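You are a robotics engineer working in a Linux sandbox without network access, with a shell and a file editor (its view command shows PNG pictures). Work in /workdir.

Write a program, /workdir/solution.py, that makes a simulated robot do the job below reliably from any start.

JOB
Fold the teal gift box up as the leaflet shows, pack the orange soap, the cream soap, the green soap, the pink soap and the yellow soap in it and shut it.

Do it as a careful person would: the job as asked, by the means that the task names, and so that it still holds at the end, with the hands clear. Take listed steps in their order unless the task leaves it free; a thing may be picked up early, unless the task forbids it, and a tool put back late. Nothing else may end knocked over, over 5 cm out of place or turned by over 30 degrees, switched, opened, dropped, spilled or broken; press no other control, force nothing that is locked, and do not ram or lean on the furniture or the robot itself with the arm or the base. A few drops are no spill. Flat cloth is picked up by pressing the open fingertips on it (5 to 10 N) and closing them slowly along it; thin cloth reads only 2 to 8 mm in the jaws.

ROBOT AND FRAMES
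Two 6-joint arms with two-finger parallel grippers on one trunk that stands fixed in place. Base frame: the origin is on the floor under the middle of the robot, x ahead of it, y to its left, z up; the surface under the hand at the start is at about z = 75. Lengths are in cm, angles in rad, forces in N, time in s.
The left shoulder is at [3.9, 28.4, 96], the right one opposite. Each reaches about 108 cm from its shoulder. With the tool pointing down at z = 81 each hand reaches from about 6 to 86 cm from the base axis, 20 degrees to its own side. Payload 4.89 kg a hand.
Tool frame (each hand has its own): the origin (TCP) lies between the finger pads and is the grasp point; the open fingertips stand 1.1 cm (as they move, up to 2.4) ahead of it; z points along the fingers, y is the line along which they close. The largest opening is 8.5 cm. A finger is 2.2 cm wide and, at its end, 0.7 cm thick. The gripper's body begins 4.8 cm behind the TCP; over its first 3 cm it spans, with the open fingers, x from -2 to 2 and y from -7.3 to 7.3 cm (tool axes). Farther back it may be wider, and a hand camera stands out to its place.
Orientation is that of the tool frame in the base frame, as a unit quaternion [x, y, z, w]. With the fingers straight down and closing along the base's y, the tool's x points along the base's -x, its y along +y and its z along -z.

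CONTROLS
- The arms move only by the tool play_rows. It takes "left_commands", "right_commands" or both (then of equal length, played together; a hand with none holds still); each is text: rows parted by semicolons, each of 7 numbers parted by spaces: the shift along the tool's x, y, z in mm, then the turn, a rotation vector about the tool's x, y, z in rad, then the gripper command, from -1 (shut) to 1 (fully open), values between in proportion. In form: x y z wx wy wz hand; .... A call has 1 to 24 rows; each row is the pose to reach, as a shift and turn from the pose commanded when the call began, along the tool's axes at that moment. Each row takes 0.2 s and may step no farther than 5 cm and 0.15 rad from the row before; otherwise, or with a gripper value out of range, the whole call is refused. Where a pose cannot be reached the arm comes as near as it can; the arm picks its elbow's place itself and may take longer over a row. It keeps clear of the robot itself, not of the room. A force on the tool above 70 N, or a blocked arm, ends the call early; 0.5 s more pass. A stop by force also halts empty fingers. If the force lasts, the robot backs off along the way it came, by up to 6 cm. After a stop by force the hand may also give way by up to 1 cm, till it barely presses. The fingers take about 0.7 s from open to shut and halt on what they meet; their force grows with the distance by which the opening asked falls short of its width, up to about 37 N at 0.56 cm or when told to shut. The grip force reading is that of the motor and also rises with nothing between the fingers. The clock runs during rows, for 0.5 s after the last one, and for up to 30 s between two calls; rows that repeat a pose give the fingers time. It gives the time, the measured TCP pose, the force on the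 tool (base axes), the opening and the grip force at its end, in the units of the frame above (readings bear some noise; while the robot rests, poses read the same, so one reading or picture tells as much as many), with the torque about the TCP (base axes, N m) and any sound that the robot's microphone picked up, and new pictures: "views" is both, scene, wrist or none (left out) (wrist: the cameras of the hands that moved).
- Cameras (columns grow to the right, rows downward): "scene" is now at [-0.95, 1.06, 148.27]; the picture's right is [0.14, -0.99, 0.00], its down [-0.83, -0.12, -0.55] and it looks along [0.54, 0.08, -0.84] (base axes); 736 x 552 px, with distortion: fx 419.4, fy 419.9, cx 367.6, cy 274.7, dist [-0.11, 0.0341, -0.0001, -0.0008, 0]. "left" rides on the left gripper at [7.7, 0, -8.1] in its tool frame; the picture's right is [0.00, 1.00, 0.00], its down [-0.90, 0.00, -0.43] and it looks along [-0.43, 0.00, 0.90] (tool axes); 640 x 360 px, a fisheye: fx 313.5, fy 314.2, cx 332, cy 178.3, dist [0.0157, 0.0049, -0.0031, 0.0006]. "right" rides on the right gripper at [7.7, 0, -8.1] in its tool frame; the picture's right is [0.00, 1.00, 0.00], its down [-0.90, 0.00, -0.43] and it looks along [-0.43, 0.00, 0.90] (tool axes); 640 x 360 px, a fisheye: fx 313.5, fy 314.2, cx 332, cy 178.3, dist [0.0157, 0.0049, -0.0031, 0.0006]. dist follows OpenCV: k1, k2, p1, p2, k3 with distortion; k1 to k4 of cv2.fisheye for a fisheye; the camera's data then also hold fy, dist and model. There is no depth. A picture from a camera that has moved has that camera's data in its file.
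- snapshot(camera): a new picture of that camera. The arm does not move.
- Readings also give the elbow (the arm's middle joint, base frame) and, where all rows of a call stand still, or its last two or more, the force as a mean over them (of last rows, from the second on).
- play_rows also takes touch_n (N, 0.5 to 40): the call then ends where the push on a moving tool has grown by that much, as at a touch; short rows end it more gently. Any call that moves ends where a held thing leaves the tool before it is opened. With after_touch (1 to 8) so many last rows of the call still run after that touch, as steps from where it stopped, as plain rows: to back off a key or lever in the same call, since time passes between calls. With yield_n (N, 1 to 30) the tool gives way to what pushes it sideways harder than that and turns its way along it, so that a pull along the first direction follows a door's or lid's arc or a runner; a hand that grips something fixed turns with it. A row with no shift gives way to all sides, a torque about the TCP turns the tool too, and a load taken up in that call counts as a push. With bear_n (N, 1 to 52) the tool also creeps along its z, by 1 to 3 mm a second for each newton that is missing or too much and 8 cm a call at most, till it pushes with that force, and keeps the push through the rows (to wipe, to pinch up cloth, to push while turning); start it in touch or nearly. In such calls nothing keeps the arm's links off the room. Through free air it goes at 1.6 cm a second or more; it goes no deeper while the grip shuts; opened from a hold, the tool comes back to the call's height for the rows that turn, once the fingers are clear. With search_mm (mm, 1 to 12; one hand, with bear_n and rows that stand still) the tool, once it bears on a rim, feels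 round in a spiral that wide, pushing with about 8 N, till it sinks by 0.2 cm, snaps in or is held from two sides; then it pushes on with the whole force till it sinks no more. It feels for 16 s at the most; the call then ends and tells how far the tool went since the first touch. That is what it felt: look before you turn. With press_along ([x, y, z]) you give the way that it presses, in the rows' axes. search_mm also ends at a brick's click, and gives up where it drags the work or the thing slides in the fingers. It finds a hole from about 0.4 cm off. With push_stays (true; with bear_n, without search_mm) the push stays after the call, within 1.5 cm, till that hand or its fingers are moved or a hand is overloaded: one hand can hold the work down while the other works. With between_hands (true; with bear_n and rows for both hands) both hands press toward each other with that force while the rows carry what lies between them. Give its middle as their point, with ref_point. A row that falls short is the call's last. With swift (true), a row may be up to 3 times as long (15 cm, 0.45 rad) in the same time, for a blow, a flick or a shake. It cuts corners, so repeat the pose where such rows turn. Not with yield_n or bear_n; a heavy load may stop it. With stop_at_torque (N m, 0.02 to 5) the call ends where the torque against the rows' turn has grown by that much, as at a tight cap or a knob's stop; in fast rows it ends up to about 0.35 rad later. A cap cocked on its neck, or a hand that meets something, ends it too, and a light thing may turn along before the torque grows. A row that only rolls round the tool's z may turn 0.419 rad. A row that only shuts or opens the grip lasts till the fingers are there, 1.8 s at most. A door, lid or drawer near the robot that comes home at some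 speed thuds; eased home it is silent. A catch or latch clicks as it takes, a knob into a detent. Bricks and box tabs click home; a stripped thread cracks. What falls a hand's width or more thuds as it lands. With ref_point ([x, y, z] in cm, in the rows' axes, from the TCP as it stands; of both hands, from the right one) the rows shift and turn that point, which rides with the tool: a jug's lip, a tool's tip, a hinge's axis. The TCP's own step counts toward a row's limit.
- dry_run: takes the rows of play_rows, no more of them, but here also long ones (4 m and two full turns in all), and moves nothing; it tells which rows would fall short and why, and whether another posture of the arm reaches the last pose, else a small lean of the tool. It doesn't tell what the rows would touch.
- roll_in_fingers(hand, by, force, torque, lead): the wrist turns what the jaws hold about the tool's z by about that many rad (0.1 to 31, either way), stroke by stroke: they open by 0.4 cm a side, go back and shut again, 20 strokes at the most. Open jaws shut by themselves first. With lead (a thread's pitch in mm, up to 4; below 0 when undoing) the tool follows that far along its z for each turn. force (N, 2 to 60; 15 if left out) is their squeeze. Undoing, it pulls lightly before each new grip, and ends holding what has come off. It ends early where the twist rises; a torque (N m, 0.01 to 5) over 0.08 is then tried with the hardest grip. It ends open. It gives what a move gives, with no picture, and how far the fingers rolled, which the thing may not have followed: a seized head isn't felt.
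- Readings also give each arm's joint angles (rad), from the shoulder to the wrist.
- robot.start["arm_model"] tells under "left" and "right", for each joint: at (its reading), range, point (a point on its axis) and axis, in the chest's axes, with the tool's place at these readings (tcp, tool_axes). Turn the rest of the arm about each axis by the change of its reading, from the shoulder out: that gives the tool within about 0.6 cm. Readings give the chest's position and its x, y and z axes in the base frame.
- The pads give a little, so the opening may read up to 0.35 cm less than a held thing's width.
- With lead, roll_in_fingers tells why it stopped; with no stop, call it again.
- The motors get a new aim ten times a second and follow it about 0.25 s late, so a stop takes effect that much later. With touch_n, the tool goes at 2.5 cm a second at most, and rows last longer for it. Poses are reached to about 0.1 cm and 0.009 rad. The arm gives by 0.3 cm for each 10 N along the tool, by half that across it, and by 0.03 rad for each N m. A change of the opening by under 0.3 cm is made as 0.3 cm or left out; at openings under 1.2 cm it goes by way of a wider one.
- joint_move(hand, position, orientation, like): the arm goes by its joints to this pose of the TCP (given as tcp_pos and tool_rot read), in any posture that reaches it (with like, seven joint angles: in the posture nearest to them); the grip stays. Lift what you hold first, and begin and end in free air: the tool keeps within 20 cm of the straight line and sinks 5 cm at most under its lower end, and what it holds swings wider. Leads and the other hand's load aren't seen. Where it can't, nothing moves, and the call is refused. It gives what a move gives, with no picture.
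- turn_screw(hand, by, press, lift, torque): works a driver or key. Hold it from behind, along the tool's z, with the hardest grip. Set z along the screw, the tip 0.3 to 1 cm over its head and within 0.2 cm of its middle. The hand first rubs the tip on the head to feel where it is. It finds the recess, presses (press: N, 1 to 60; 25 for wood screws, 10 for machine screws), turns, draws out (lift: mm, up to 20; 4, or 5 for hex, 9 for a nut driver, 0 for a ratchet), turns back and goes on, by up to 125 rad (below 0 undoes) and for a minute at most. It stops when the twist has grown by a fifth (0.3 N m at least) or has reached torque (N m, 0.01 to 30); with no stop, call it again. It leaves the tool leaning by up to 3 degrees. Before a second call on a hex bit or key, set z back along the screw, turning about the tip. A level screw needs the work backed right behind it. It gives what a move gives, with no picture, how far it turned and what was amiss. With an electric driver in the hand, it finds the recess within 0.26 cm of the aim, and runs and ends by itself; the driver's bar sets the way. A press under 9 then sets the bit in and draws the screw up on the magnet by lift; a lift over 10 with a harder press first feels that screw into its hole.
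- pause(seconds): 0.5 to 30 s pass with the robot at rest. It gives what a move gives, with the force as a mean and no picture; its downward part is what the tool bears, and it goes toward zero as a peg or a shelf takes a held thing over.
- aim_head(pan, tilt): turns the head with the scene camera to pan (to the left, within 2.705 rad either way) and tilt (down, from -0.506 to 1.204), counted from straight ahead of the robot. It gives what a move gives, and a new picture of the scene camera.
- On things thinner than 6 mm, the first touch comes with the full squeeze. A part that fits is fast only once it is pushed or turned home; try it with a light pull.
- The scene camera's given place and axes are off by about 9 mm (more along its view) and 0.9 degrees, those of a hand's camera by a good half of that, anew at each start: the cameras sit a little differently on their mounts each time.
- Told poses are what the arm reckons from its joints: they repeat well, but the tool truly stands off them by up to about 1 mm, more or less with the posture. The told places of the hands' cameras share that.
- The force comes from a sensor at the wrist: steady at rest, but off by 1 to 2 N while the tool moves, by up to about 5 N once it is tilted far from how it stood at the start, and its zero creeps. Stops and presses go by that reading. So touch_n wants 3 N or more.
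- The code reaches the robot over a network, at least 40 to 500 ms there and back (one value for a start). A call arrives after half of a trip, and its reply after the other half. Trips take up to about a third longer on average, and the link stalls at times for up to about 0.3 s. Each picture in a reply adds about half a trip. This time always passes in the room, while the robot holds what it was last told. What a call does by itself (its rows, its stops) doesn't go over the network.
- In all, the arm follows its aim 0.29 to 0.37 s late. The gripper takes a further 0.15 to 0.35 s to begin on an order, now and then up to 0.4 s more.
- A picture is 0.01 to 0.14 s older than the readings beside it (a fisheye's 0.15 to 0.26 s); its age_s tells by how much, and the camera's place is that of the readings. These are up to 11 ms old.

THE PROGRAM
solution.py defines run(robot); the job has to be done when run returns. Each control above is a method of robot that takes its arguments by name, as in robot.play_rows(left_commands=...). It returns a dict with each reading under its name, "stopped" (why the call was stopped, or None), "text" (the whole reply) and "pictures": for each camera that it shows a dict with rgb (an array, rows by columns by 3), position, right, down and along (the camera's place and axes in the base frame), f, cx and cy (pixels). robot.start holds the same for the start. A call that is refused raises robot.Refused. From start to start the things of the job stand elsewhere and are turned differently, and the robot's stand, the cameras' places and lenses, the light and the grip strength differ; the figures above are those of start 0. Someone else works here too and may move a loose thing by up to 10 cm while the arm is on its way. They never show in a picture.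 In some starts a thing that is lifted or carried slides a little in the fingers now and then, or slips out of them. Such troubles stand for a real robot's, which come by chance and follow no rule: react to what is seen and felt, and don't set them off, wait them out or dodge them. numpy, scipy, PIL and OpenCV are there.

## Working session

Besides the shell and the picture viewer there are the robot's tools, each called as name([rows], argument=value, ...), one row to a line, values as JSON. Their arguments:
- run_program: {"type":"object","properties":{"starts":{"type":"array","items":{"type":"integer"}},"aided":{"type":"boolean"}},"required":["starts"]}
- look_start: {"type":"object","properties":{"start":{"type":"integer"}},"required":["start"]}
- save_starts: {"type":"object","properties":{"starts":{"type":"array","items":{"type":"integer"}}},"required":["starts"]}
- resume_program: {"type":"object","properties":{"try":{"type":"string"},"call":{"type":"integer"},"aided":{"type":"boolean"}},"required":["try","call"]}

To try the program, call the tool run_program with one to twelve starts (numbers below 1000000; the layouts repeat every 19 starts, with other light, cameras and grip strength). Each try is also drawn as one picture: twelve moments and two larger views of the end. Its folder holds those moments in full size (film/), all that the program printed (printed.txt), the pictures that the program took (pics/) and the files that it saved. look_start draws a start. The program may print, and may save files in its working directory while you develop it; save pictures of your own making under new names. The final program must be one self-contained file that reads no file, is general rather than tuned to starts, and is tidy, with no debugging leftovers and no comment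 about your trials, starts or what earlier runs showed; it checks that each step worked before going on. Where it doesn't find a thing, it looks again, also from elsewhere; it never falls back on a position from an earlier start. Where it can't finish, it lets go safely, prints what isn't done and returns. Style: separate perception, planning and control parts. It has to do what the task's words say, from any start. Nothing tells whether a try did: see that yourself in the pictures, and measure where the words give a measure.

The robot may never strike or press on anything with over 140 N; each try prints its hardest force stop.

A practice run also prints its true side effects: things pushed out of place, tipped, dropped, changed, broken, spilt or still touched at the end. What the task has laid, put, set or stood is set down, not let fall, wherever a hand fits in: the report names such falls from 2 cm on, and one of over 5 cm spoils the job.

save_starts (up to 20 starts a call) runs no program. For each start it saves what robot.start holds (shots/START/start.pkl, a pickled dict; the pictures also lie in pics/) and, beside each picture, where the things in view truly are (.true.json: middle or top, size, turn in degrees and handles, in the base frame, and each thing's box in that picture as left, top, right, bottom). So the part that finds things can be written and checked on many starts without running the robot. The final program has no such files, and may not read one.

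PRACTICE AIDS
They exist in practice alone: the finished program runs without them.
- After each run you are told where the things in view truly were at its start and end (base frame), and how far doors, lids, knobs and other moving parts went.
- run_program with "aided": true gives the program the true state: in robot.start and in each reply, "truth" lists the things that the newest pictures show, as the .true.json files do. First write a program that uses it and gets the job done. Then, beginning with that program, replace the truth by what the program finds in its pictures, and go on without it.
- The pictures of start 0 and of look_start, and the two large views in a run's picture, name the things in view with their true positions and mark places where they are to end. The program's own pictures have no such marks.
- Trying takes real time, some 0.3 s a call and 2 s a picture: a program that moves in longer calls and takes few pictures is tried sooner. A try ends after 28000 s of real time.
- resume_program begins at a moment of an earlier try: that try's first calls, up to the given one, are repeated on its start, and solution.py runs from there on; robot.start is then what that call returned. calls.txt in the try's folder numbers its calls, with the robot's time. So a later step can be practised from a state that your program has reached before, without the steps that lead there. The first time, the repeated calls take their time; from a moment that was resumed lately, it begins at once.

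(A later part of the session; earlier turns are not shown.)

View /tmp/a.png

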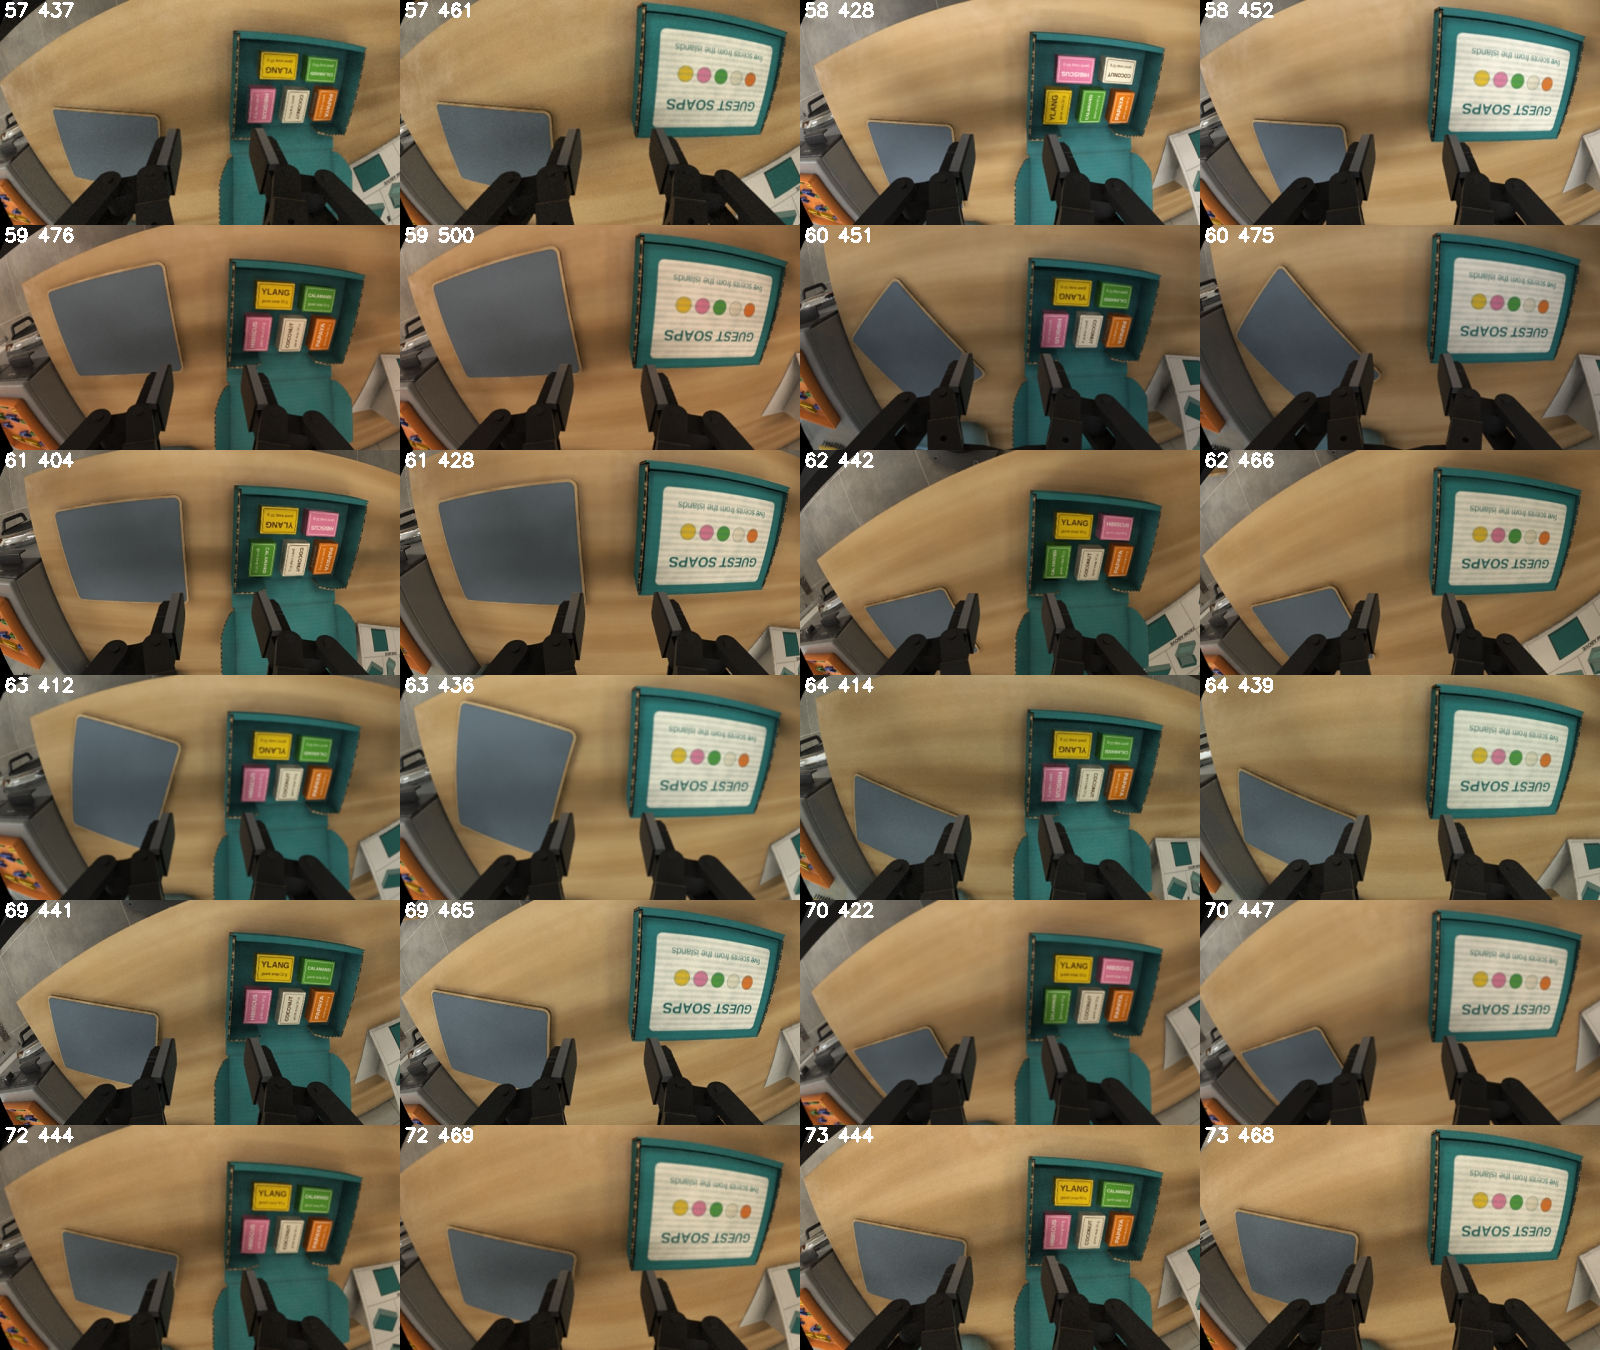

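View /workdir/runs/063_start59/film.png

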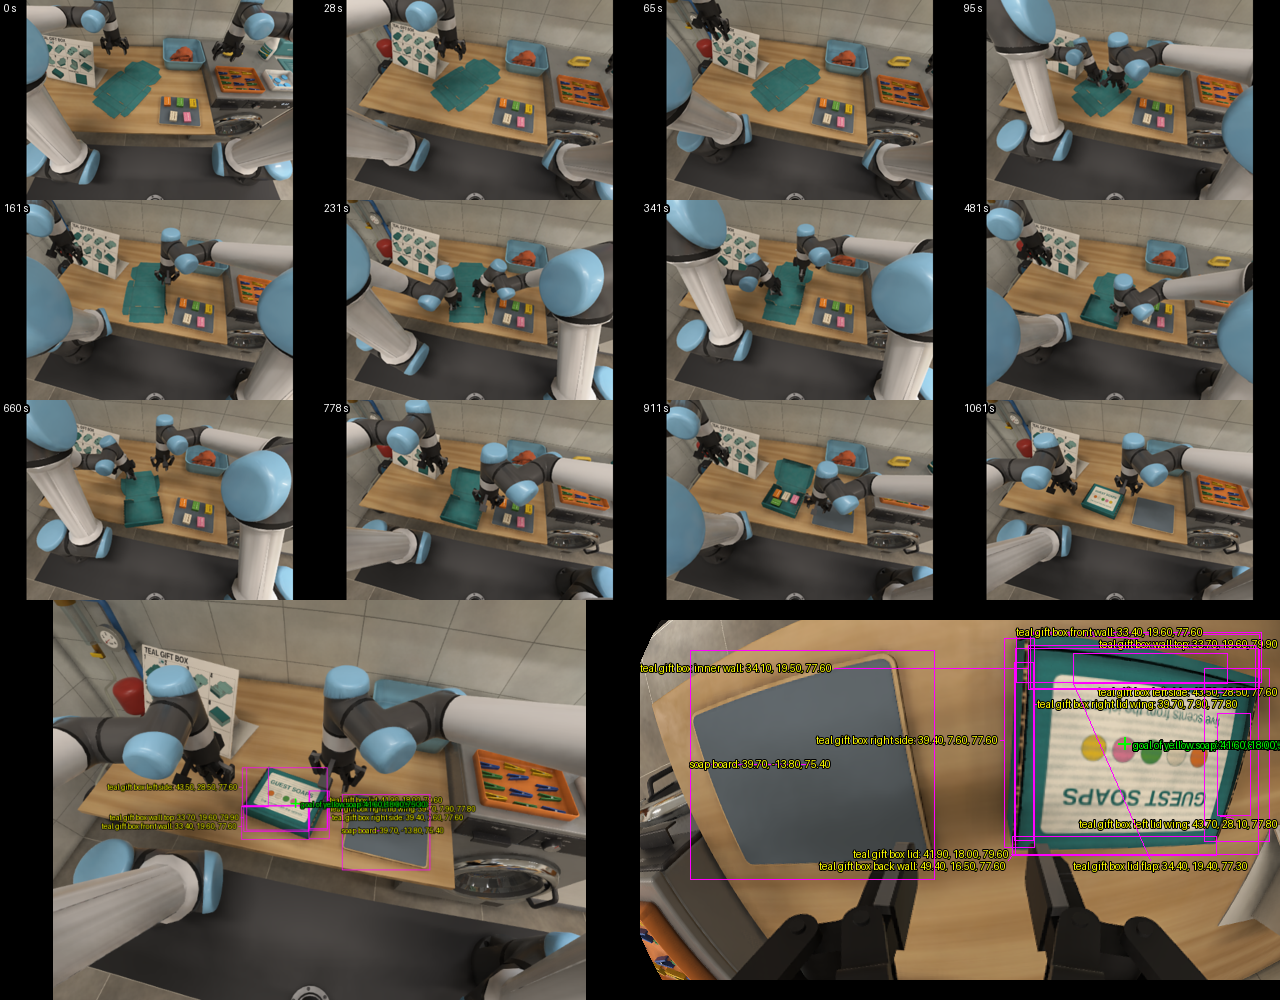

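run_program(starts=[65,66,67,68,71,74,75,76,81,86,87,94])

```text
start 65: the program ran to its end; ended at 1074 s after 421 calls; force stops 0; side effects: none; picture: runs/064_start65/film.png
truly, at the start (base frame, cm): teal gift box middle [40.8, 25.4, 75.1], turned -116.0 degrees; orange soap middle [40.4, -6.3, 76.8], turned -137.0 degrees; teal gift box inside top [41.0, 25.3, 75.3], turned -116.0 degrees; cream soap middle [35.4, -15.8, 76.8], turned -144.0 degrees; green soap middle [45.6, -12.4, 76.8], turned -142.0 degrees; pink soap middle [40.6, -21.9, 76.8], turned -135.0 degrees; yellow soap middle [50.8, -18.5, 76.8], turned -139.0 degrees; clothes peg middle [51.1, -42.9, 86.0], turned -89.0 degrees; clothes peg jaw middle [50.0, -42.9, 86.0], turned to -0.0 degrees (shut 0.0, open 18.0); clothes peg jaw middle [53.8, -42.9, 86.0], turned to -0.0 degrees (shut 0.0, open 18.0); clothes peg middle [54.9, -42.9, 86.0], turned -92.0 degrees; clothes peg jaw middle [58.3, -43.0, 86.0], turned to -0.0 degrees (shut 0.0, open 18.0); clothes peg middle [59.3, -42.9, 86.0], turned -91.0 degrees; clothes peg jaw middle [62.1, -42.8, 86.0], turned to -0.0 degrees (shut 0.0, open 18.0); clothes peg middle [63.2, -42.8, 86.0], turned -89.0 degrees; teal gift box left lid wing middle [64.9, 27.0, 75.1], turned to 0.0 degrees (shut 90.0, open 0.0)
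truly, at the end (base frame, cm): teal gift box inside top [40.0, 16.6, 75.3], turned -95.0 degrees; teal gift box right lid wing middle [39.2, 6.4, 77.8], turned to 87.8 degrees (shut 90.0, open 0.0); teal gift box right side middle [38.8, 6.0, 77.6], turned to 89.5 degrees (shut 90.0, open 0.0); teal gift box left side middle [40.7, 27.3, 77.6], turned to 89.5 degrees (shut 90.0, open 0.0); teal gift box left lid wing middle [41.0, 26.9, 77.8], turned to 87.7 degrees (shut 90.0, open 0.0); teal gift box wall top middle [32.0, 17.4, 80.0], turned to 87.3 degrees (shut 90.0, open 0.0); teal gift box lid middle [40.3, 16.6, 79.6], turned to 92.5 degrees (shut 90.0, open 0.0); teal gift box front wall middle [31.6, 17.4, 77.6], turned to 89.4 degrees (shut 90.0, open 0.0); teal gift box inner wall middle [32.4, 17.3, 77.6], turned to 91.8 degrees (shut 90.0, open 0.0); teal gift box lid flap middle [32.7, 17.3, 77.3], turned to 87.7 degrees (shut 90.0, open 0.0); teal gift box back wall middle [47.9, 15.9, 77.6], turned to 90.0 degrees (shut 90.0, open 0.0); soap board middle [41.8, -15.6, 75.4], turned -140.0 degrees
truly, parts that move: clothes peg jaw turns from 0 (shut) to 18 (open) degrees: -0 at the start, -0 to -0 on the way, -0 at the end; clothes peg jaw turns from 0 (shut) to 18 (open) degrees: -0 at the start, -0 to -0 on the way, -0 at the end; clothes peg jaw turns from 0 (shut) to 18 (open) degrees: -0 at the start, -0 to -0 on the way, -0 at the end; clothes peg jaw turns from 0 (shut) to 18 (open) degrees: -0 at the start, -0 to -0 on the way, -0 at the end; teal gift box left lid wing turns from 90 (shut) to 0 (open) degrees: 0 at the start, 0 to 92.7 on the way, 87.7 at the end; teal gift box back wall turns from 90 (shut) to 0 (open) degrees: -0 at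 the start, -0.8 to 90 on the way, 90 at the end; clothes peg jaw turns from 0 (shut) to 18 (open) degrees: -0 at the start, -0 to -0 on the way, -0 at the end; clothes peg jaw turns from 0 (shut) to 18 (open) degrees: -0 at the start, -0 to -0 on the way, -0 at the end
Trying again: the yellow soap does not keep still
The box is folded, packed and shut.

start 66: the program ran to its end; ended at 947 s after 388 calls; force stops 0; side effects: none; picture: runs/064_start66/film.png
truly, at the start (base frame, cm): teal gift box middle [38.3, 15.4, 75.1], turned -92.0 degrees; orange soap middle [33.7, -27.9, 76.8], turned -5.0 degrees; teal gift box inside top [38.5, 15.4, 75.3], turned -92.0 degrees; cream soap middle [44.2, -25.3, 76.8], turned -12.0 degrees; green soap middle [34.8, -20.0, 76.8], turned -10.0 degrees; pink soap middle [45.3, -17.4, 76.8], turned -3.0 degrees; yellow soap middle [35.9, -12.1, 76.8], turned -7.0 degrees; clothes peg jaw middle [57.1, -52.8, 86.0], turned to -0.0 degrees (shut 0.0, open 18.0); clothes peg middle [58.2, -52.8, 86.0], turned -89.0 degrees; clothes peg middle [54.3, -52.9, 86.0], turned -91.0 degrees; clothes peg jaw middle [53.3, -53.0, 86.0], turned to -0.0 degrees (shut 0.0, open 18.0); clothes peg middle [49.9, -52.9, 86.0], turned -92.0 degrees; clothes peg jaw middle [48.8, -52.9, 86.0], turned to -0.0 degrees (shut 0.0, open 18.0); clothes peg middle [46.1, -52.9, 86.0], turned -89.0 degrees; clothes peg jaw middle [45.0, -52.9, 86.0], turned to -0.0 degrees (shut 0.0, open 18.0); clothes peg jaw middle [58.3, -61.6, 86.0], turned to -0.0 degrees (shut 0.0, open 18.0)
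truly, at the end (base frame, cm): teal gift box inside top [37.4, 11.7, 75.3], turned -93.0 degrees; teal gift box right lid wing middle [36.9, 1.4, 77.8], turned to 87.7 degrees (shut 90.0, open 0.0); teal gift box right side middle [36.6, 1.1, 77.6], turned to 89.4 degrees (shut 90.0, open 0.0); teal gift box left side middle [37.8, 22.4, 77.6], turned to 89.5 degrees (shut 90.0, open 0.0); teal gift box left lid wing middle [38.1, 22.0, 77.8], turned to 87.8 degrees (shut 90.0, open 0.0); teal gift box wall top middle [29.4, 12.2, 80.0], turned to 84.0 degrees (shut 90.0, open 0.0); teal gift box lid middle [37.7, 11.7, 79.6], turned to 92.5 degrees (shut 90.0, open 0.0); teal gift box front wall middle [29.0, 12.2, 77.6], turned to 89.4 degrees (shut 90.0, open 0.0); teal gift box inner wall middle [29.8, 12.2, 77.7], turned to 95.1 degrees (shut 90.0, open 0.0); teal gift box lid flap middle [30.1, 12.1, 77.3], turned to 87.8 degrees (shut 90.0, open 0.0); teal gift box back wall middle [45.4, 11.2, 77.6], turned to 90.0 degrees (shut 90.0, open 0.0); soap board middle [39.8, -20.7, 75.4], turned -8.0 degrees
truly, parts that move: clothes peg jaw turns from 0 (shut) to 18 (open) degrees: -0 at the start, -0 to -0 on the way, -0 at the end; clothes peg jaw turns from 0 (shut) to 18 (open) degrees: -0 at the start, -0 to -0 on the way, -0 at the end; clothes peg jaw turns from 0 (shut) to 18 (open) degrees: -0 at the start, -0 to -0 on the way, -0 at the end; clothes peg jaw turns from 0 (shut) to 18 (open) degrees: -0 at the start, -0 to -0 on the way, -0 at the end; clothes peg jaw turns from 0 (shut) to 18 (open) degrees: -0 at the start, -0 to -0 on the way, -0 at the end; clothes peg jaw turns from 0 (shut) to 18 (open) degrees: -0 at the start, -0 to -0 on the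 way, -0 at the end; teal gift box back wall turns from 90 (shut) to 0 (open) degrees: -0 at the start, -1 to 90.6 on the way, 90 at the end; teal gift box left side turns from 90 (shut) to 0 (open) degrees: 0 at the start, 0 to 146.5 on the way, 89.5 at the end
The box is folded, packed and shut.

start 67: the program ran to its end; ended at 1234 s after 476 calls; force stops 0; side effects: none; picture: runs/064_start67/film.png
truly, at the start (base frame, cm): teal gift box middle [51.6, 21.8, 75.1], turned -99.0 degrees; orange soap middle [64.0, -16.5, 76.8], turned 83.0 degrees; teal gift box inside top [51.7, 21.7, 75.3], turned -99.0 degrees; cream soap middle [61.7, -6.0, 76.8], turned 76.0 degrees; green soap middle [56.1, -15.1, 76.8], turned 78.0 degrees; pink soap middle [53.9, -4.6, 76.8], turned 85.0 degrees; yellow soap middle [48.2, -13.8, 76.8], turned 81.0 degrees; clothes peg jaw middle [67.2, -47.8, 86.0], turned to -0.0 degrees (shut 0.0, open 18.0); clothes peg middle [68.2, -47.7, 86.0], turned -89.0 degrees; clothes peg middle [64.4, -47.9, 86.0], turned -91.0 degrees; clothes peg jaw middle [63.3, -47.9, 86.0], turned to -0.0 degrees (shut 0.0, open 18.0); clothes peg middle [59.9, -47.9, 86.0], turned -92.0 degrees; clothes peg jaw middle [58.9, -47.9, 86.0], turned to -0.0 degrees (shut 0.0, open 18.0); clothes peg middle [56.1, -47.9, 86.0], turned -89.0 degrees; clothes peg jaw middle [55.0, -47.9, 86.0], turned to -0.0 degrees (shut 0.0, open 18.0); clothes peg jaw middle [68.3, -56.6, 86.0], turned to -0.0 degrees (shut 0.0, open 18.0)
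truly, at the end (base frame, cm): teal gift box middle [42.1, 22.6, 75.1], turned -95.0 degrees; orange soap middle [45.5, 28.5, 76.4], turned -5.0 degrees; teal gift box inside top [42.3, 22.6, 75.3], turned -95.0 degrees; cream soap middle [45.2, 22.4, 76.4], turned -4.0 degrees; green soap middle [39.3, 26.8, 76.4], turned 86.0 degrees; pink soap middle [44.8, 16.3, 76.4], turned -5.0 degrees; yellow soap middle [38.6, 19.0, 76.4], turned 85.0 degrees; clothes peg jaw middle [55.0, -47.9, 86.0], turned to -0.0 degrees (shut 0.0, open 18.0); clothes peg middle [56.1, -47.9, 86.0], turned -89.0 degrees; clothes peg jaw middle [53.8, -56.9, 86.0], turned to -0.0 degrees (shut 0.0, open 18.0); clothes peg jaw middle [58.9, -47.9, 86.0], turned to -0.0 degrees (shut 0.0, open 18.0); clothes peg middle [54.9, -56.8, 86.0], turned -85.0 degrees; clothes peg middle [59.9, -47.9, 86.0], turned -92.0 degrees; clothes peg jaw middle [58.2, -56.5, 86.0], turned to -0.0 degrees (shut 0.0, open 18.0); clothes peg middle [59.3, -56.5, 86.0], turned -93.0 degrees; clothes peg jaw middle [63.3, -47.9, 86.0], turned to -0.0 degrees (shut 0.0, open 18.0)
truly, parts that move: clothes peg jaw turns from 0 (shut) to 18 (open) degrees: -0 at the start, -0 to -0 on the way, -0 at the end; clothes peg jaw turns from 0 (shut) to 18 (open) degrees: -0 at the start, -0 to -0 on the way, -0 at the end; clothes peg jaw turns from 0 (shut) to 18 (open) degrees: -0 at the start, -0 to -0 on the way, -0 at the end; clothes peg jaw turns from 0 (shut) to 18 (open) degrees: -0 at the start, -0 to -0 on the way, -0 at the end; clothes peg jaw turns from 0 (shut) to 18 (open) degrees: -0 at the start, -0 to -0 on the way, -0 at the end; clothes peg jaw turns from 0 (shut) to 18 (open) degrees: -0 at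 the start, -0 to -0 on the way, -0 at the end; clothes peg jaw turns from 0 (shut) to 18 (open) degrees: -0 at the start, -0 to -0 on the way, -0 at the end; teal gift box back wall turns from 90 (shut) to 0 (open) degrees: -0 at the start, -0.3 to 81.6 on the way, 39.9 at the end
Trying again: a pose is out of reach
Trying again: a pose is out of reach
Stopped, as a pose is out of reach. Not done: shut the lid

start 68: the program ran to its end; ended at 951 s after 389 calls; force stops 0; side effects: none; picture: runs/064_start68/film.png
truly, at the start (base frame, cm): teal gift box middle [43.7, 25.0, 75.1], turned -63.0 degrees; orange soap middle [56.4, -4.2, 76.8], turned 179.0 degrees; teal gift box inside top [43.9, 25.1, 75.3], turned -63.0 degrees; cream soap middle [46.2, -7.5, 76.8], turned 172.0 degrees; green soap middle [55.9, -12.2, 76.8], turned 174.0 degrees; pink soap middle [45.7, -15.5, 76.8], turned -179.0 degrees; yellow soap middle [55.4, -20.1, 76.8], turned 177.0 degrees; teal gift box lid middle [62.2, 34.3, 75.1], turned to 0.0 degrees (shut 90.0, open 0.0); teal gift box back wall middle [53.2, 29.8, 75.1], turned to -0.0 degrees (shut 90.0, open 0.0); clothes peg middle [63.2, -42.8, 86.0], turned -89.0 degrees; teal gift box right lid wing middle [67.9, 23.7, 75.1], turned to 0.0 degrees (shut 90.0, open 0.0); clothes peg jaw middle [62.1, -42.8, 86.0], turned to -0.0 degrees (shut 0.0, open 18.0); clothes peg middle [59.3, -42.9, 86.0], turned -91.0 degrees; clothes peg jaw middle [58.3, -43.0, 86.0], turned to -0.0 degrees (shut 0.0, open 18.0); teal gift box right back ear middle [59.0, 18.1, 75.1], turned to 0.0 degrees (shut 90.0, open 0.0); clothes peg middle [54.9, -42.9, 86.0], turned -92.0 degrees
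truly, at the end (base frame, cm): teal gift box inside top [46.4, 28.6, 75.3], turned -111.0 degrees; teal gift box right lid wing middle [42.8, 19.0, 77.8], turned to 87.8 degrees (shut 90.0, open 0.0); teal gift box right side middle [42.5, 18.7, 77.6], turned to 89.5 degrees (shut 90.0, open 0.0); teal gift box left side middle [50.1, 38.7, 77.6], turned to 89.5 degrees (shut 90.0, open 0.0); teal gift box left lid wing middle [50.2, 38.2, 77.8], turned to 87.7 degrees (shut 90.0, open 0.0); teal gift box wall top middle [38.9, 31.5, 80.0], turned to 81.3 degrees (shut 90.0, open 0.0); teal gift box lid middle [46.7, 28.5, 79.6], turned to 92.0 degrees (shut 90.0, open 0.0); teal gift box inner wall middle [39.3, 31.4, 77.7], turned to 97.8 degrees (shut 90.0, open 0.0); teal gift box front wall middle [38.6, 31.6, 77.6], turned to 89.5 degrees (shut 90.0, open 0.0); teal gift box lid flap middle [39.6, 31.3, 77.3], turned to 88.4 degrees (shut 90.0, open 0.0); teal gift box back wall middle [53.9, 25.8, 77.6], turned to 90.5 degrees (shut 90.0, open 0.0); soap board middle [50.9, -11.8, 75.4], turned 176.0 degrees; gift box leaflet middle [76.7, 62.9, 88.3], turned -75.0 degrees
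truly, parts that move: teal gift box lid turns from 90 (shut) to 0 (open) degrees: 0 at the start, -3 to 92 on the way, 92 at the end; teal gift box back wall turns from 90 (shut) to 0 (open) degrees: -0 at the start, -0.5 to 90.6 on the way, 90.5 at the end; teal gift box right lid wing turns from 90 (shut) to 0 (open) degrees: 0 at the start, 0 to 93.1 on the way, 87.8 at the end; clothes peg jaw turns from 0 (shut) to 18 (open) degrees: -0 at the start, -0 to -0 on the way, -0 at the end; clothes peg jaw turns from 0 (shut) to 18 (open) degrees: -0 at the start, -0 to -0 on the way, -0 at the end; teal gift box right back ear turns from 90 (shut) to 0 (open) degrees: 0 at the start, -25.6 to 154.7 on the way, 91.7 at the end; teal gift box left back ear turns from 90 (shut) to 0 (open) degrees: 0 at the start, -27.8 to 152.4 on the way, 90.5 at the end; teal gift box left side turns from 90 (shut) to 0 (open) degrees: 0 at the start, 0 to 146 on the way, 89.5 at the end
The box is folded, packed and shut.

start 71: the program ran to its end; ended at 1005 s after 384 calls; force stops 0; side effects: none; picture: runs/064_start71/film.png
truly, at the start (base frame, cm): teal gift box middle [38.0, 12.3, 75.1], turned -79.0 degrees; orange soap middle [42.3, -20.0, 76.8], turned -108.0 degrees; teal gift box inside top [38.2, 12.3, 75.3], turned -79.0 degrees; cream soap middle [42.4, -30.8, 76.8], turned -115.0 degrees; green soap middle [49.8, -23.0, 76.8], turned -113.0 degrees; pink soap middle [49.8, -33.7, 76.8], turned -106.0 degrees; yellow soap middle [57.2, -25.9, 76.8], turned -110.0 degrees; clothes peg middle [51.1, -52.9, 86.0], turned -89.0 degrees; clothes peg jaw middle [53.8, -52.9, 86.0], turned to -0.0 degrees (shut 0.0, open 18.0); clothes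 peg jaw middle [50.0, -52.9, 86.0], turned to -0.0 degrees (shut 0.0, open 18.0); clothes peg middle [54.9, -52.9, 86.0], turned -92.0 degrees; clothes peg jaw middle [58.3, -53.0, 86.0], turned to -0.0 degrees (shut 0.0, open 18.0); clothes peg middle [59.3, -52.9, 86.0], turned -91.0 degrees; clothes peg jaw middle [62.1, -52.8, 86.0], turned to -0.0 degrees (shut 0.0, open 18.0); clothes peg middle [63.2, -52.8, 86.0], turned -89.0 degrees; teal gift box right lid wing middle [60.8, 4.3, 75.1], turned to 0.0 degrees (shut 90.0, open 0.0)
truly, at the end (base frame, cm): teal gift box inside top [39.9, 2.8, 75.3], turned -90.0 degrees; teal gift box right lid wing middle [40.0, -7.4, 77.8], turned to 87.8 degrees (shut 90.0, open 0.0); teal gift box right side middle [39.8, -7.8, 77.6], turned to 89.5 degrees (shut 90.0, open 0.0); teal gift box left side middle [39.7, 13.5, 77.6], turned to 89.5 degrees (shut 90.0, open 0.0); teal gift box left lid wing middle [40.0, 13.1, 77.8], turned to 87.7 degrees (shut 90.0, open 0.0); teal gift box wall top middle [31.9, 2.8, 80.0], turned to 85.0 degrees (shut 90.0, open 0.0); teal gift box lid middle [40.2, 2.8, 79.6], turned to 92.2 degrees (shut 90.0, open 0.0); teal gift box front wall middle [31.6, 2.8, 77.6], turned to 89.4 degrees (shut 90.0, open 0.0); teal gift box inner wall middle [32.3, 2.8, 77.7], turned to 94.1 degrees (shut 90.0, open 0.0); teal gift box lid flap middle [32.6, 2.8, 77.3], turned to 88.1 degrees (shut 90.0, open 0.0); teal gift box back wall middle [47.9, 2.9, 77.6], turned to 90.3 degrees (shut 90.0, open 0.0); soap board middle [48.0, -27.6, 75.4], turned -111.0 degrees; clothes peg jaw middle [50.0, -52.9, 86.0], turned to -0.0 degrees (shut 0.0, open 18.0); clothes peg middle [51.1, -52.9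, 86.0], turned -89.0 degrees; clothes peg jaw middle [53.8, -52.9, 86.0], turned to -0.0 degrees (shut 0.0, open 18.0); clothes peg middle [54.9, -52.9, 86.0], turned -92.0 degrees
truly, parts that move: clothes peg jaw turns from 0 (shut) to 18 (open) degrees: -0 at the start, -0 to -0 on the way, -0 at the end; clothes peg jaw turns from 0 (shut) to 18 (open) degrees: -0 at the start, -0 to -0 on the way, -0 at the end; clothes peg jaw turns from 0 (shut) to 18 (open) degrees: -0 at the start, -0 to -0 on the way, -0 at the end; clothes peg jaw turns from 0 (shut) to 18 (open) degrees: -0 at the start, -0 to -0 on the way, -0 at the end; teal gift box right lid wing turns from 90 (shut) to 0 (open) degrees: 0 at the start, 0 to 93.4 on the way, 87.8 at the end; teal gift box right back ear turns from 90 (shut) to 0 (open) degrees: 0 at the start, -25.8 to 152.4 on the way, 90.4 at the end; clothes peg jaw turns from 0 (shut) to 18 (open) degrees: -0 at the start, -0 to -0 on the way, -0 at the end; clothes peg jaw turns from 0 (shut) to 18 (open) degrees: -0 at the start, -0 to -0 on the way, -0 at the end
The box is folded, packed and shut.

start 74: the program ran to its end; ended at 1076 s after 416 calls; force stops 0; side effects: none; picture: runs/064_start74/film.png
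truly, at the start (base frame, cm): teal gift box middle [40.3, 21.0, 75.1], turned -92.0 degrees; orange soap middle [43.5, -5.3, 76.8], turned -113.0 degrees; teal gift box inside top [40.5, 21.0, 75.3], turned -92.0 degrees; cream soap middle [42.7, -16.0, 76.8], turned -120.0 degrees; green soap middle [50.7, -8.8, 76.8], turned -118.0 degrees; pink soap middle [49.9, -19.6, 76.8], turned -111.0 degrees; yellow soap middle [57.9, -12.4, 76.8], turned -115.0 degrees; clothes peg middle [58.2, -47.8, 86.0], turned -89.0 degrees; clothes peg jaw middle [57.2, -47.8, 86.0], turned to -0.0 degrees (shut 0.0, open 18.0); clothes peg middle [54.4, -47.9, 86.0], turned -91.0 degrees; clothes peg jaw middle [53.3, -47.9, 86.0], turned to -0.0 degrees (shut 0.0, open 18.0); clothes peg middle [49.9, -47.9, 86.0], turned -92.0 degrees; clothes peg jaw middle [48.9, -47.9, 86.0], turned to -0.0 degrees (shut 0.0, open 18.0); clothes peg middle [46.1, -47.9, 86.0], turned -89.0 degrees; clothes peg jaw middle [45.0, -47.9, 86.0], turned to -0.0 degrees (shut 0.0, open 18.0); clothes peg middle [59.4, -56.7, 86.0], turned -98.0 degrees
truly, at the end (base frame, cm): teal gift box inside top [43.4, 19.7, 75.3], turned -100.0 degrees; teal gift box right lid wing middle [41.7, 9.6, 77.8], turned to 87.8 degrees (shut 90.0, open 0.0); teal gift box right side middle [41.4, 9.2, 77.6], turned to 89.8 degrees (shut 90.0, open 0.0); teal gift box left side middle [45.1, 30.2, 77.6], turned to 89.4 degrees (shut 90.0, open 0.0); teal gift box left lid wing middle [45.3, 29.8, 77.8], turned to 87.7 degrees (shut 90.0, open 0.0); teal gift box wall top middle [35.5, 21.1, 79.9], turned to 91.6 degrees (shut 90.0, open 0.0); teal gift box lid middle [43.7, 19.6, 79.6], turned to 92.2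 degrees (shut 90.0, open 0.0); teal gift box front wall middle [35.2, 21.2, 77.6], turned to 89.4 degrees (shut 90.0, open 0.0); teal gift box inner wall middle [35.9, 21.0, 77.6], turned to 87.6 degrees (shut 90.0, open 0.0); teal gift box lid flap middle [36.2, 21.0, 77.3], turned to 88.1 degrees (shut 90.0, open 0.0); teal gift box back wall middle [51.3, 18.3, 77.6], turned to 90.3 degrees (shut 90.0, open 0.0); soap board middle [48.5, -13.3, 75.4], turned -116.0 degrees; gift box leaflet middle [71.9, 58.5, 88.3], turned -91.0 degrees
truly, parts that move: clothes peg jaw turns from 0 (shut) to 18 (open) degrees: -0 at the start, -0 to -0 on the way, -0 at the end; clothes peg jaw turns from 0 (shut) to 18 (open) degrees: -0 at the start, -0 to -0 on the way, -0 at the end; clothes peg jaw turns from 0 (shut) to 18 (open) degrees: -0 at the start, -0 to -0 on the way, -0 at the end; clothes peg jaw turns from 0 (shut) to 18 (open) degrees: -0 at the start, -0 to -0 on the way, -0 at the end; clothes peg jaw turns from 0 (shut) to 18 (open) degrees: -0 at the start, -0 to -0 on the way, -0 at the end; teal gift box back wall turns from 90 (shut) to 0 (open) degrees: -0 at the start, -0 to 90.5 on the way, 90.3 at the end; teal gift box right side turns from 90 (shut) to 0 (open) degrees: 0 at the start, 0 to 145.8 on the way, 89.8 at the end; teal gift box right back ear turns from 90 (shut) to 0 (open) degrees: 0 at the start, -27 to 152.7 on the way, 90.6 at the end
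The box is folded, packed and shut.

start 75: the program ran to its end; ended at 1219 s after 427 calls; force stops 0; side effects: none; picture: runs/064_start75/film.png
truly, at the start (base frame, cm): teal gift box middle [38.7, 21.8, 75.1], turned -92.0 degrees; orange soap middle [50.4, -22.7, 76.8], turned 44.0 degrees; teal gift box inside top [38.8, 21.8, 75.3], turned -92.0 degrees; cream soap middle [55.3, -13.1, 76.8], turned 37.0 degrees; green soap middle [45.1, -16.7, 76.8], turned 39.0 degrees; pink soap middle [50.0, -7.1, 76.8], turned 46.0 degrees; yellow soap middle [39.9, -10.7, 76.8], turned 42.0 degrees; clothes peg middle [58.2, -47.8, 86.0], turned -89.0 degrees; clothes peg jaw middle [57.2, -47.8, 86.0], turned to -0.0 degrees (shut 0.0, open 18.0); clothes peg middle [54.4, -47.9, 86.0], turned -91.0 degrees; clothes peg jaw middle [53.3, -47.9, 86.0], turned to -0.0 degrees (shut 0.0, open 18.0); clothes peg middle [49.9, -47.9, 86.0], turned -92.0 degrees; clothes peg jaw middle [48.9, -47.9, 86.0], turned to -0.0 degrees (shut 0.0, open 18.0); clothes peg middle [46.1, -47.9, 86.0], turned -89.0 degrees; clothes peg jaw middle [45.0, -47.9, 86.0], turned to -0.0 degrees (shut 0.0, open 18.0); clothes peg jaw middle [58.3, -56.6, 86.0], turned to -0.0 degrees (shut 0.0, open 18.0)
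truly, at the end (base frame, cm): teal gift box inside top [43.1, 15.0, 75.3], turned -95.0 degrees; teal gift box right lid wing middle [42.2, 4.8, 77.8], turned to 87.7 degrees (shut 90.0, open 0.0); teal gift box right side middle [41.9, 4.4, 77.6], turned to 89.5 degrees (shut 90.0, open 0.0); teal gift box left side middle [44.0, 25.6, 77.6], turned to 89.7 degrees (shut 90.0, open 0.0); teal gift box left lid wing middle [44.2, 25.2, 77.8], turned to 87.8 degrees (shut 90.0, open 0.0); teal gift box wall top middle [35.1, 15.8, 79.9], turned to 91.0 degrees (shut 90.0, open 0.0); teal gift box lid middle [43.4, 15.0, 79.6], turned to 92.3 degrees (shut 90.0, open 0.0); teal gift box front wall middle [34.8, 15.8, 77.6], turned to 89.4 degrees (shut 90.0, open 0.0); teal gift box inner wall middle [35.5, 15.7, 77.6], turned to 88.1 degrees (shut 90.0, open 0.0); teal gift box lid flap middle [35.9, 15.7, 77.3], turned to 87.9 degrees (shut 90.0, open 0.0); teal gift box back wall middle [51.1, 14.2, 77.6], turned to 90.2 degrees (shut 90.0, open 0.0); soap board middle [49.1, -13.9, 75.4], turned 40.0 degrees; gift box leaflet middle [63.3, 58.0, 88.3], turned -92.0 degrees
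truly, parts that move: clothes peg jaw turns from 0 (shut) to 18 (open) degrees: -0 at the start, -0 to -0 on the way, -0 at the end; clothes peg jaw turns from 0 (shut) to 18 (open) degrees: -0 at the start, -0 to -0 on the way, -0 at the end; clothes peg jaw turns from 0 (shut) to 18 (open) degrees: -0 at the start, -0 to -0 on the way, -0 at the end; clothes peg jaw turns from 0 (shut) to 18 (open) degrees: -0 at the start, -0 to -0 on the way, -0 at the end; clothes peg jaw turns from 0 (shut) to 18 (open) degrees: -0 at the start, -0 to -0 on the way, -0 at the end; clothes peg jaw turns from 0 (shut) to 18 (open) degrees: -0 at the start, -0 to -0 on the way, -0 at the end; teal gift box back wall turns from 90 (shut) to 0 (open) degrees: -0 at the start, -0.2 to 90.6 on the way, 90.2 at the end; teal gift box right side turns from 90 (shut) to 0 (open) degrees: 0 at the start, 0 to 145.1 on the way, 89.5 at the end
The box is folded, packed and shut.

start 76: the program ran to its end; ended at 1005 s after 409 calls; force stops 0; side effects: none; picture: runs/064_start76/film.png
truly, at the start (base frame, cm): teal gift box middle [44.2, 20.7, 75.1], turned 11.0 degrees; orange soap middle [43.0, -23.6, 76.8], turned -16.0 degrees; teal gift box inside top [44.1, 20.9, 75.3], turned 11.0 degrees; cream soap middle [53.8, -23.0, 76.8], turned -23.0 degrees; green soap middle [45.6, -16.0, 76.8], turned -21.0 degrees; pink soap middle [56.4, -15.5, 76.8], turned -14.0 degrees; yellow soap middle [48.2, -8.4, 76.8], turned -18.0 degrees; clothes peg middle [63.2, -52.7, 86.0], turned -89.0 degrees; clothes peg jaw middle [62.2, -52.8, 86.0], turned to -0.0 degrees (shut 0.0, open 18.0); clothes peg middle [59.4, -52.9, 86.0], turned -91.0 degrees; clothes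 peg jaw middle [58.3, -52.9, 86.0], turned to -0.0 degrees (shut 0.0, open 18.0); clothes peg middle [54.9, -52.9, 86.0], turned -92.0 degrees; clothes peg jaw middle [53.9, -52.9, 86.0], turned to -0.0 degrees (shut 0.0, open 18.0); teal gift box right front ear middle [59.0, 12.6, 75.1], turned to -0.0 degrees (shut 90.0, open 0.0); clothes peg middle [51.1, -52.9, 86.0], turned -89.0 degrees; teal gift box front wall middle [46.2, 10.3, 75.1], turned to -0.0 degrees (shut 90.0, open 0.0)
truly, at the end (base frame, cm): teal gift box inside top [44.7, 21.0, 75.3], turned -105.0 degrees; teal gift box right lid wing middle [42.1, 11.1, 77.8], turned to 87.8 degrees (shut 90.0, open 0.0); teal gift box right side middle [41.7, 10.8, 77.6], turned to 89.5 degrees (shut 90.0, open 0.0); teal gift box left side middle [47.3, 31.4, 77.6], turned to 89.6 degrees (shut 90.0, open 0.0); teal gift box left lid wing middle [47.5, 30.9, 77.8], turned to 87.8 degrees (shut 90.0, open 0.0); teal gift box wall top middle [37.0, 23.2, 80.0], turned to 87.1 degrees (shut 90.0, open 0.0); teal gift box lid middle [45.0, 21.0, 79.6], turned to 92.4 degrees (shut 90.0, open 0.0); teal gift box front wall middle [36.6, 23.2, 77.6], turned to 89.4 degrees (shut 90.0, open 0.0); teal gift box inner wall middle [37.3, 23.1, 77.6], turned to 92.0 degrees (shut 90.0, open 0.0); teal gift box lid flap middle [37.7, 23.0, 77.3], turned to 87.9 degrees (shut 90.0, open 0.0); teal gift box back wall middle [52.4, 18.9, 77.6], turned to 90.1 degrees (shut 90.0, open 0.0); soap board middle [50.4, -17.6, 75.4], turned -19.0 degrees; gift box leaflet middle [76.7, 52.6, 88.3], turned -80.0 degrees
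truly, parts that move: clothes peg jaw turns from 0 (shut) to 18 (open) degrees: -0 at the start, -0 to -0 on the way, -0 at the end; clothes peg jaw turns from 0 (shut) to 18 (open) degrees: -0 at the start, -0 to -0 on the way, -0 at the end; clothes peg jaw turns from 0 (shut) to 18 (open) degrees: -0 at the start, -0 to -0 on the way, -0 at the end; teal gift box right front ear turns from 90 (shut) to 0 (open) degrees: -0 at the start, -27.2 to 152.3 on the way, 89.6 at the end; teal gift box front wall turns from 90 (shut) to 0 (open) degrees: -0 at the start, -0.1 to 90.5 on the way, 89.4 at the end; teal gift box wall top turns from 90 (shut) to 0 (open) degrees: -0 at the start, -0 to 97.6 on the way, 87.1 at the end; clothes peg jaw turns from 0 (shut) to 18 (open) degrees: -0 at the start, -0 to -0 on the way, -0 at the end; clothes peg jaw turns from 0 (shut) to 18 (open) degrees: -0 at the start, -0 to -0 on the way, -0 at the end
The box is folded, packed and shut.

start 81: the program ran to its end; ended at 1016 s after 426 calls; force stops 0; side effects: none; picture: runs/064_start81/film.png
truly, at the start (base frame, cm): teal gift box middle [51.8, 30.5, 75.1], turned -8.0 degrees; orange soap middle [62.4, -10.7, 76.8], turned 180.0 degrees; teal gift box inside top [51.8, 30.7, 75.3], turned -8.0 degrees; cream soap middle [52.2, -14.1, 76.8], turned 173.0 degrees; green soap middle [62.0, -18.7, 76.8], turned 175.0 degrees; pink soap middle [51.8, -22.1, 76.8], turned -178.0 degrees; yellow soap middle [61.5, -26.7, 76.8], turned 178.0 degrees; teal gift box front wall middle [50.3, 20.0, 75.1], turned to -0.0 degrees (shut 90.0, open 0.0); teal gift box wall top middle [49.9, 17.3, 75.1], turned to -0.0 degrees (shut 90.0, open 0.0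); teal gift box inner wall middle [49.5, 14.7, 75.1], turned to -0.0 degrees (shut 90.0, open 0.0); teal gift box right front ear middle [63.2, 18.0, 75.1], turned to -0.0 degrees (shut 90.0, open 0.0); teal gift box right side middle [64.7, 28.7, 75.1], turned to 0.0 degrees (shut 90.0, open 0.0); teal gift box left front ear middle [37.3, 21.7, 75.1], turned to -0.0 degrees (shut 90.0, open 0.0); soap board middle [57.0, -18.4, 75.4], turned 177.0 degrees; teal gift box left side middle [38.8, 32.3, 75.1], turned to 0.0 degrees (shut 90.0, open 0.0); clothes peg middle [59.9, -47.9, 86.0], turned -92.0 degrees
truly, at the end (base frame, cm): teal gift box inside top [48.0, 22.7, 75.3], turned -110.0 degrees; teal gift box right lid wing middle [44.5, 13.1, 77.8], turned to 87.8 degrees (shut 90.0, open 0.0); teal gift box right side middle [44.1, 12.8, 77.6], turned to 89.6 degrees (shut 90.0, open 0.0); teal gift box left side middle [51.6, 32.8, 77.6], turned to 89.5 degrees (shut 90.0, open 0.0); teal gift box left lid wing middle [51.6, 32.3, 77.8], turned to 87.8 degrees (shut 90.0, open 0.0); teal gift box wall top middle [40.5, 25.5, 80.0], turned to 79.9 degrees (shut 90.0, open 0.0); teal gift box lid middle [48.3, 22.6, 79.6], turned to 92.1 degrees (shut 90.0, open 0.0); teal gift box inner wall middle [40.8, 25.4, 77.7], turned to 99.1 degrees (shut 90.0, open 0.0); teal gift box front wall middle [40.2, 25.6, 77.6], turned to 89.5 degrees (shut 90.0, open 0.0); teal gift box lid flap middle [41.1, 25.3, 77.3], turned to 88.2 degrees (shut 90.0, open 0.0); teal gift box back wall middle [55.5, 20.0, 77.6], turned to 90.3 degrees (shut 90.0, open 0.0); soap board middle [57.0, -18.4, 75.4], turned 177.0 degrees; gift box leaflet middle [81.6, 48.5, 88.3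], turned -78.0 degrees
truly, parts that move: teal gift box front wall turns from 90 (shut) to 0 (open) degrees: -0 at the start, -0 to 90.6 on the way, 89.5 at the end; teal gift box wall top turns from 90 (shut) to 0 (open) degrees: -0 at the start, -0 to 79.9 on the way, 79.9 at the end; teal gift box inner wall turns from 90 (shut) to 0 (open) degrees: -0 at the start, -0 to 114.4 on the way, 99.1 at the end; teal gift box right front ear turns from 90 (shut) to 0 (open) degrees: -0 at the start, -23.3 to 148.6 on the way, 89.6 at the end; teal gift box right side turns from 90 (shut) to 0 (open) degrees: 0 at the start, 0 to 144.4 on the way, 89.6 at the end; teal gift box left front ear turns from 90 (shut) to 0 (open) degrees: -0 at the start, -26.9 to 148.5 on the way, 89.6 at the end; teal gift box left side turns from 90 (shut) to 0 (open) degrees: 0 at the start, 0 to 145.7 on the way, 89.5 at the end; clothes peg jaw turns from 0 (shut) to 18 (open) degrees: -0 at the start, -0 to -0 on the way, -0 at the end
Trying again: stopped in row 15 (right hand): the held thing left the tool; the commanded pose is now the measured one
The box is folded, packed and shut.

start 86: the program ran to its end; ended at 1110 s after 434 calls; force stops 0; side effects: none; picture: runs/064_start86/film.png
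truly, at the start (base frame, cm): teal gift box middle [51.6, 21.8, 75.1], turned -99.0 degrees; orange soap middle [64.0, -16.5, 76.8], turned 83.0 degrees; teal gift box inside top [51.7, 21.7, 75.3], turned -99.0 degrees; cream soap middle [61.7, -6.0, 76.8], turned 76.0 degrees; green soap middle [56.1, -15.1, 76.8], turned 78.0 degrees; pink soap middle [53.9, -4.6, 76.8], turned 85.0 degrees; yellow soap middle [48.2, -13.8, 76.8], turned 81.0 degrees; clothes peg middle [68.2, -47.7, 86.0], turned -89.0 degrees; clothes peg jaw middle [67.2, -47.8, 86.0], turned to -0.0 degrees (shut 0.0, open 18.0); clothes peg middle [64.4, -47.9, 86.0], turned -91.0 degrees; clothes peg jaw middle [63.3, -47.9, 86.0], turned to -0.0 degrees (shut 0.0, open 18.0); clothes peg middle [59.9, -47.9, 86.0], turned -92.0 degrees; clothes peg jaw middle [58.9, -47.9, 86.0], turned to -0.0 degrees (shut 0.0, open 18.0); clothes peg middle [56.1, -47.9, 86.0], turned -89.0 degrees; clothes peg jaw middle [55.0, -47.9, 86.0], turned to -0.0 degrees (shut 0.0, open 18.0); clothes peg jaw middle [68.3, -56.6, 86.0], turned to -0.0 degrees (shut 0.0, open 18.0)
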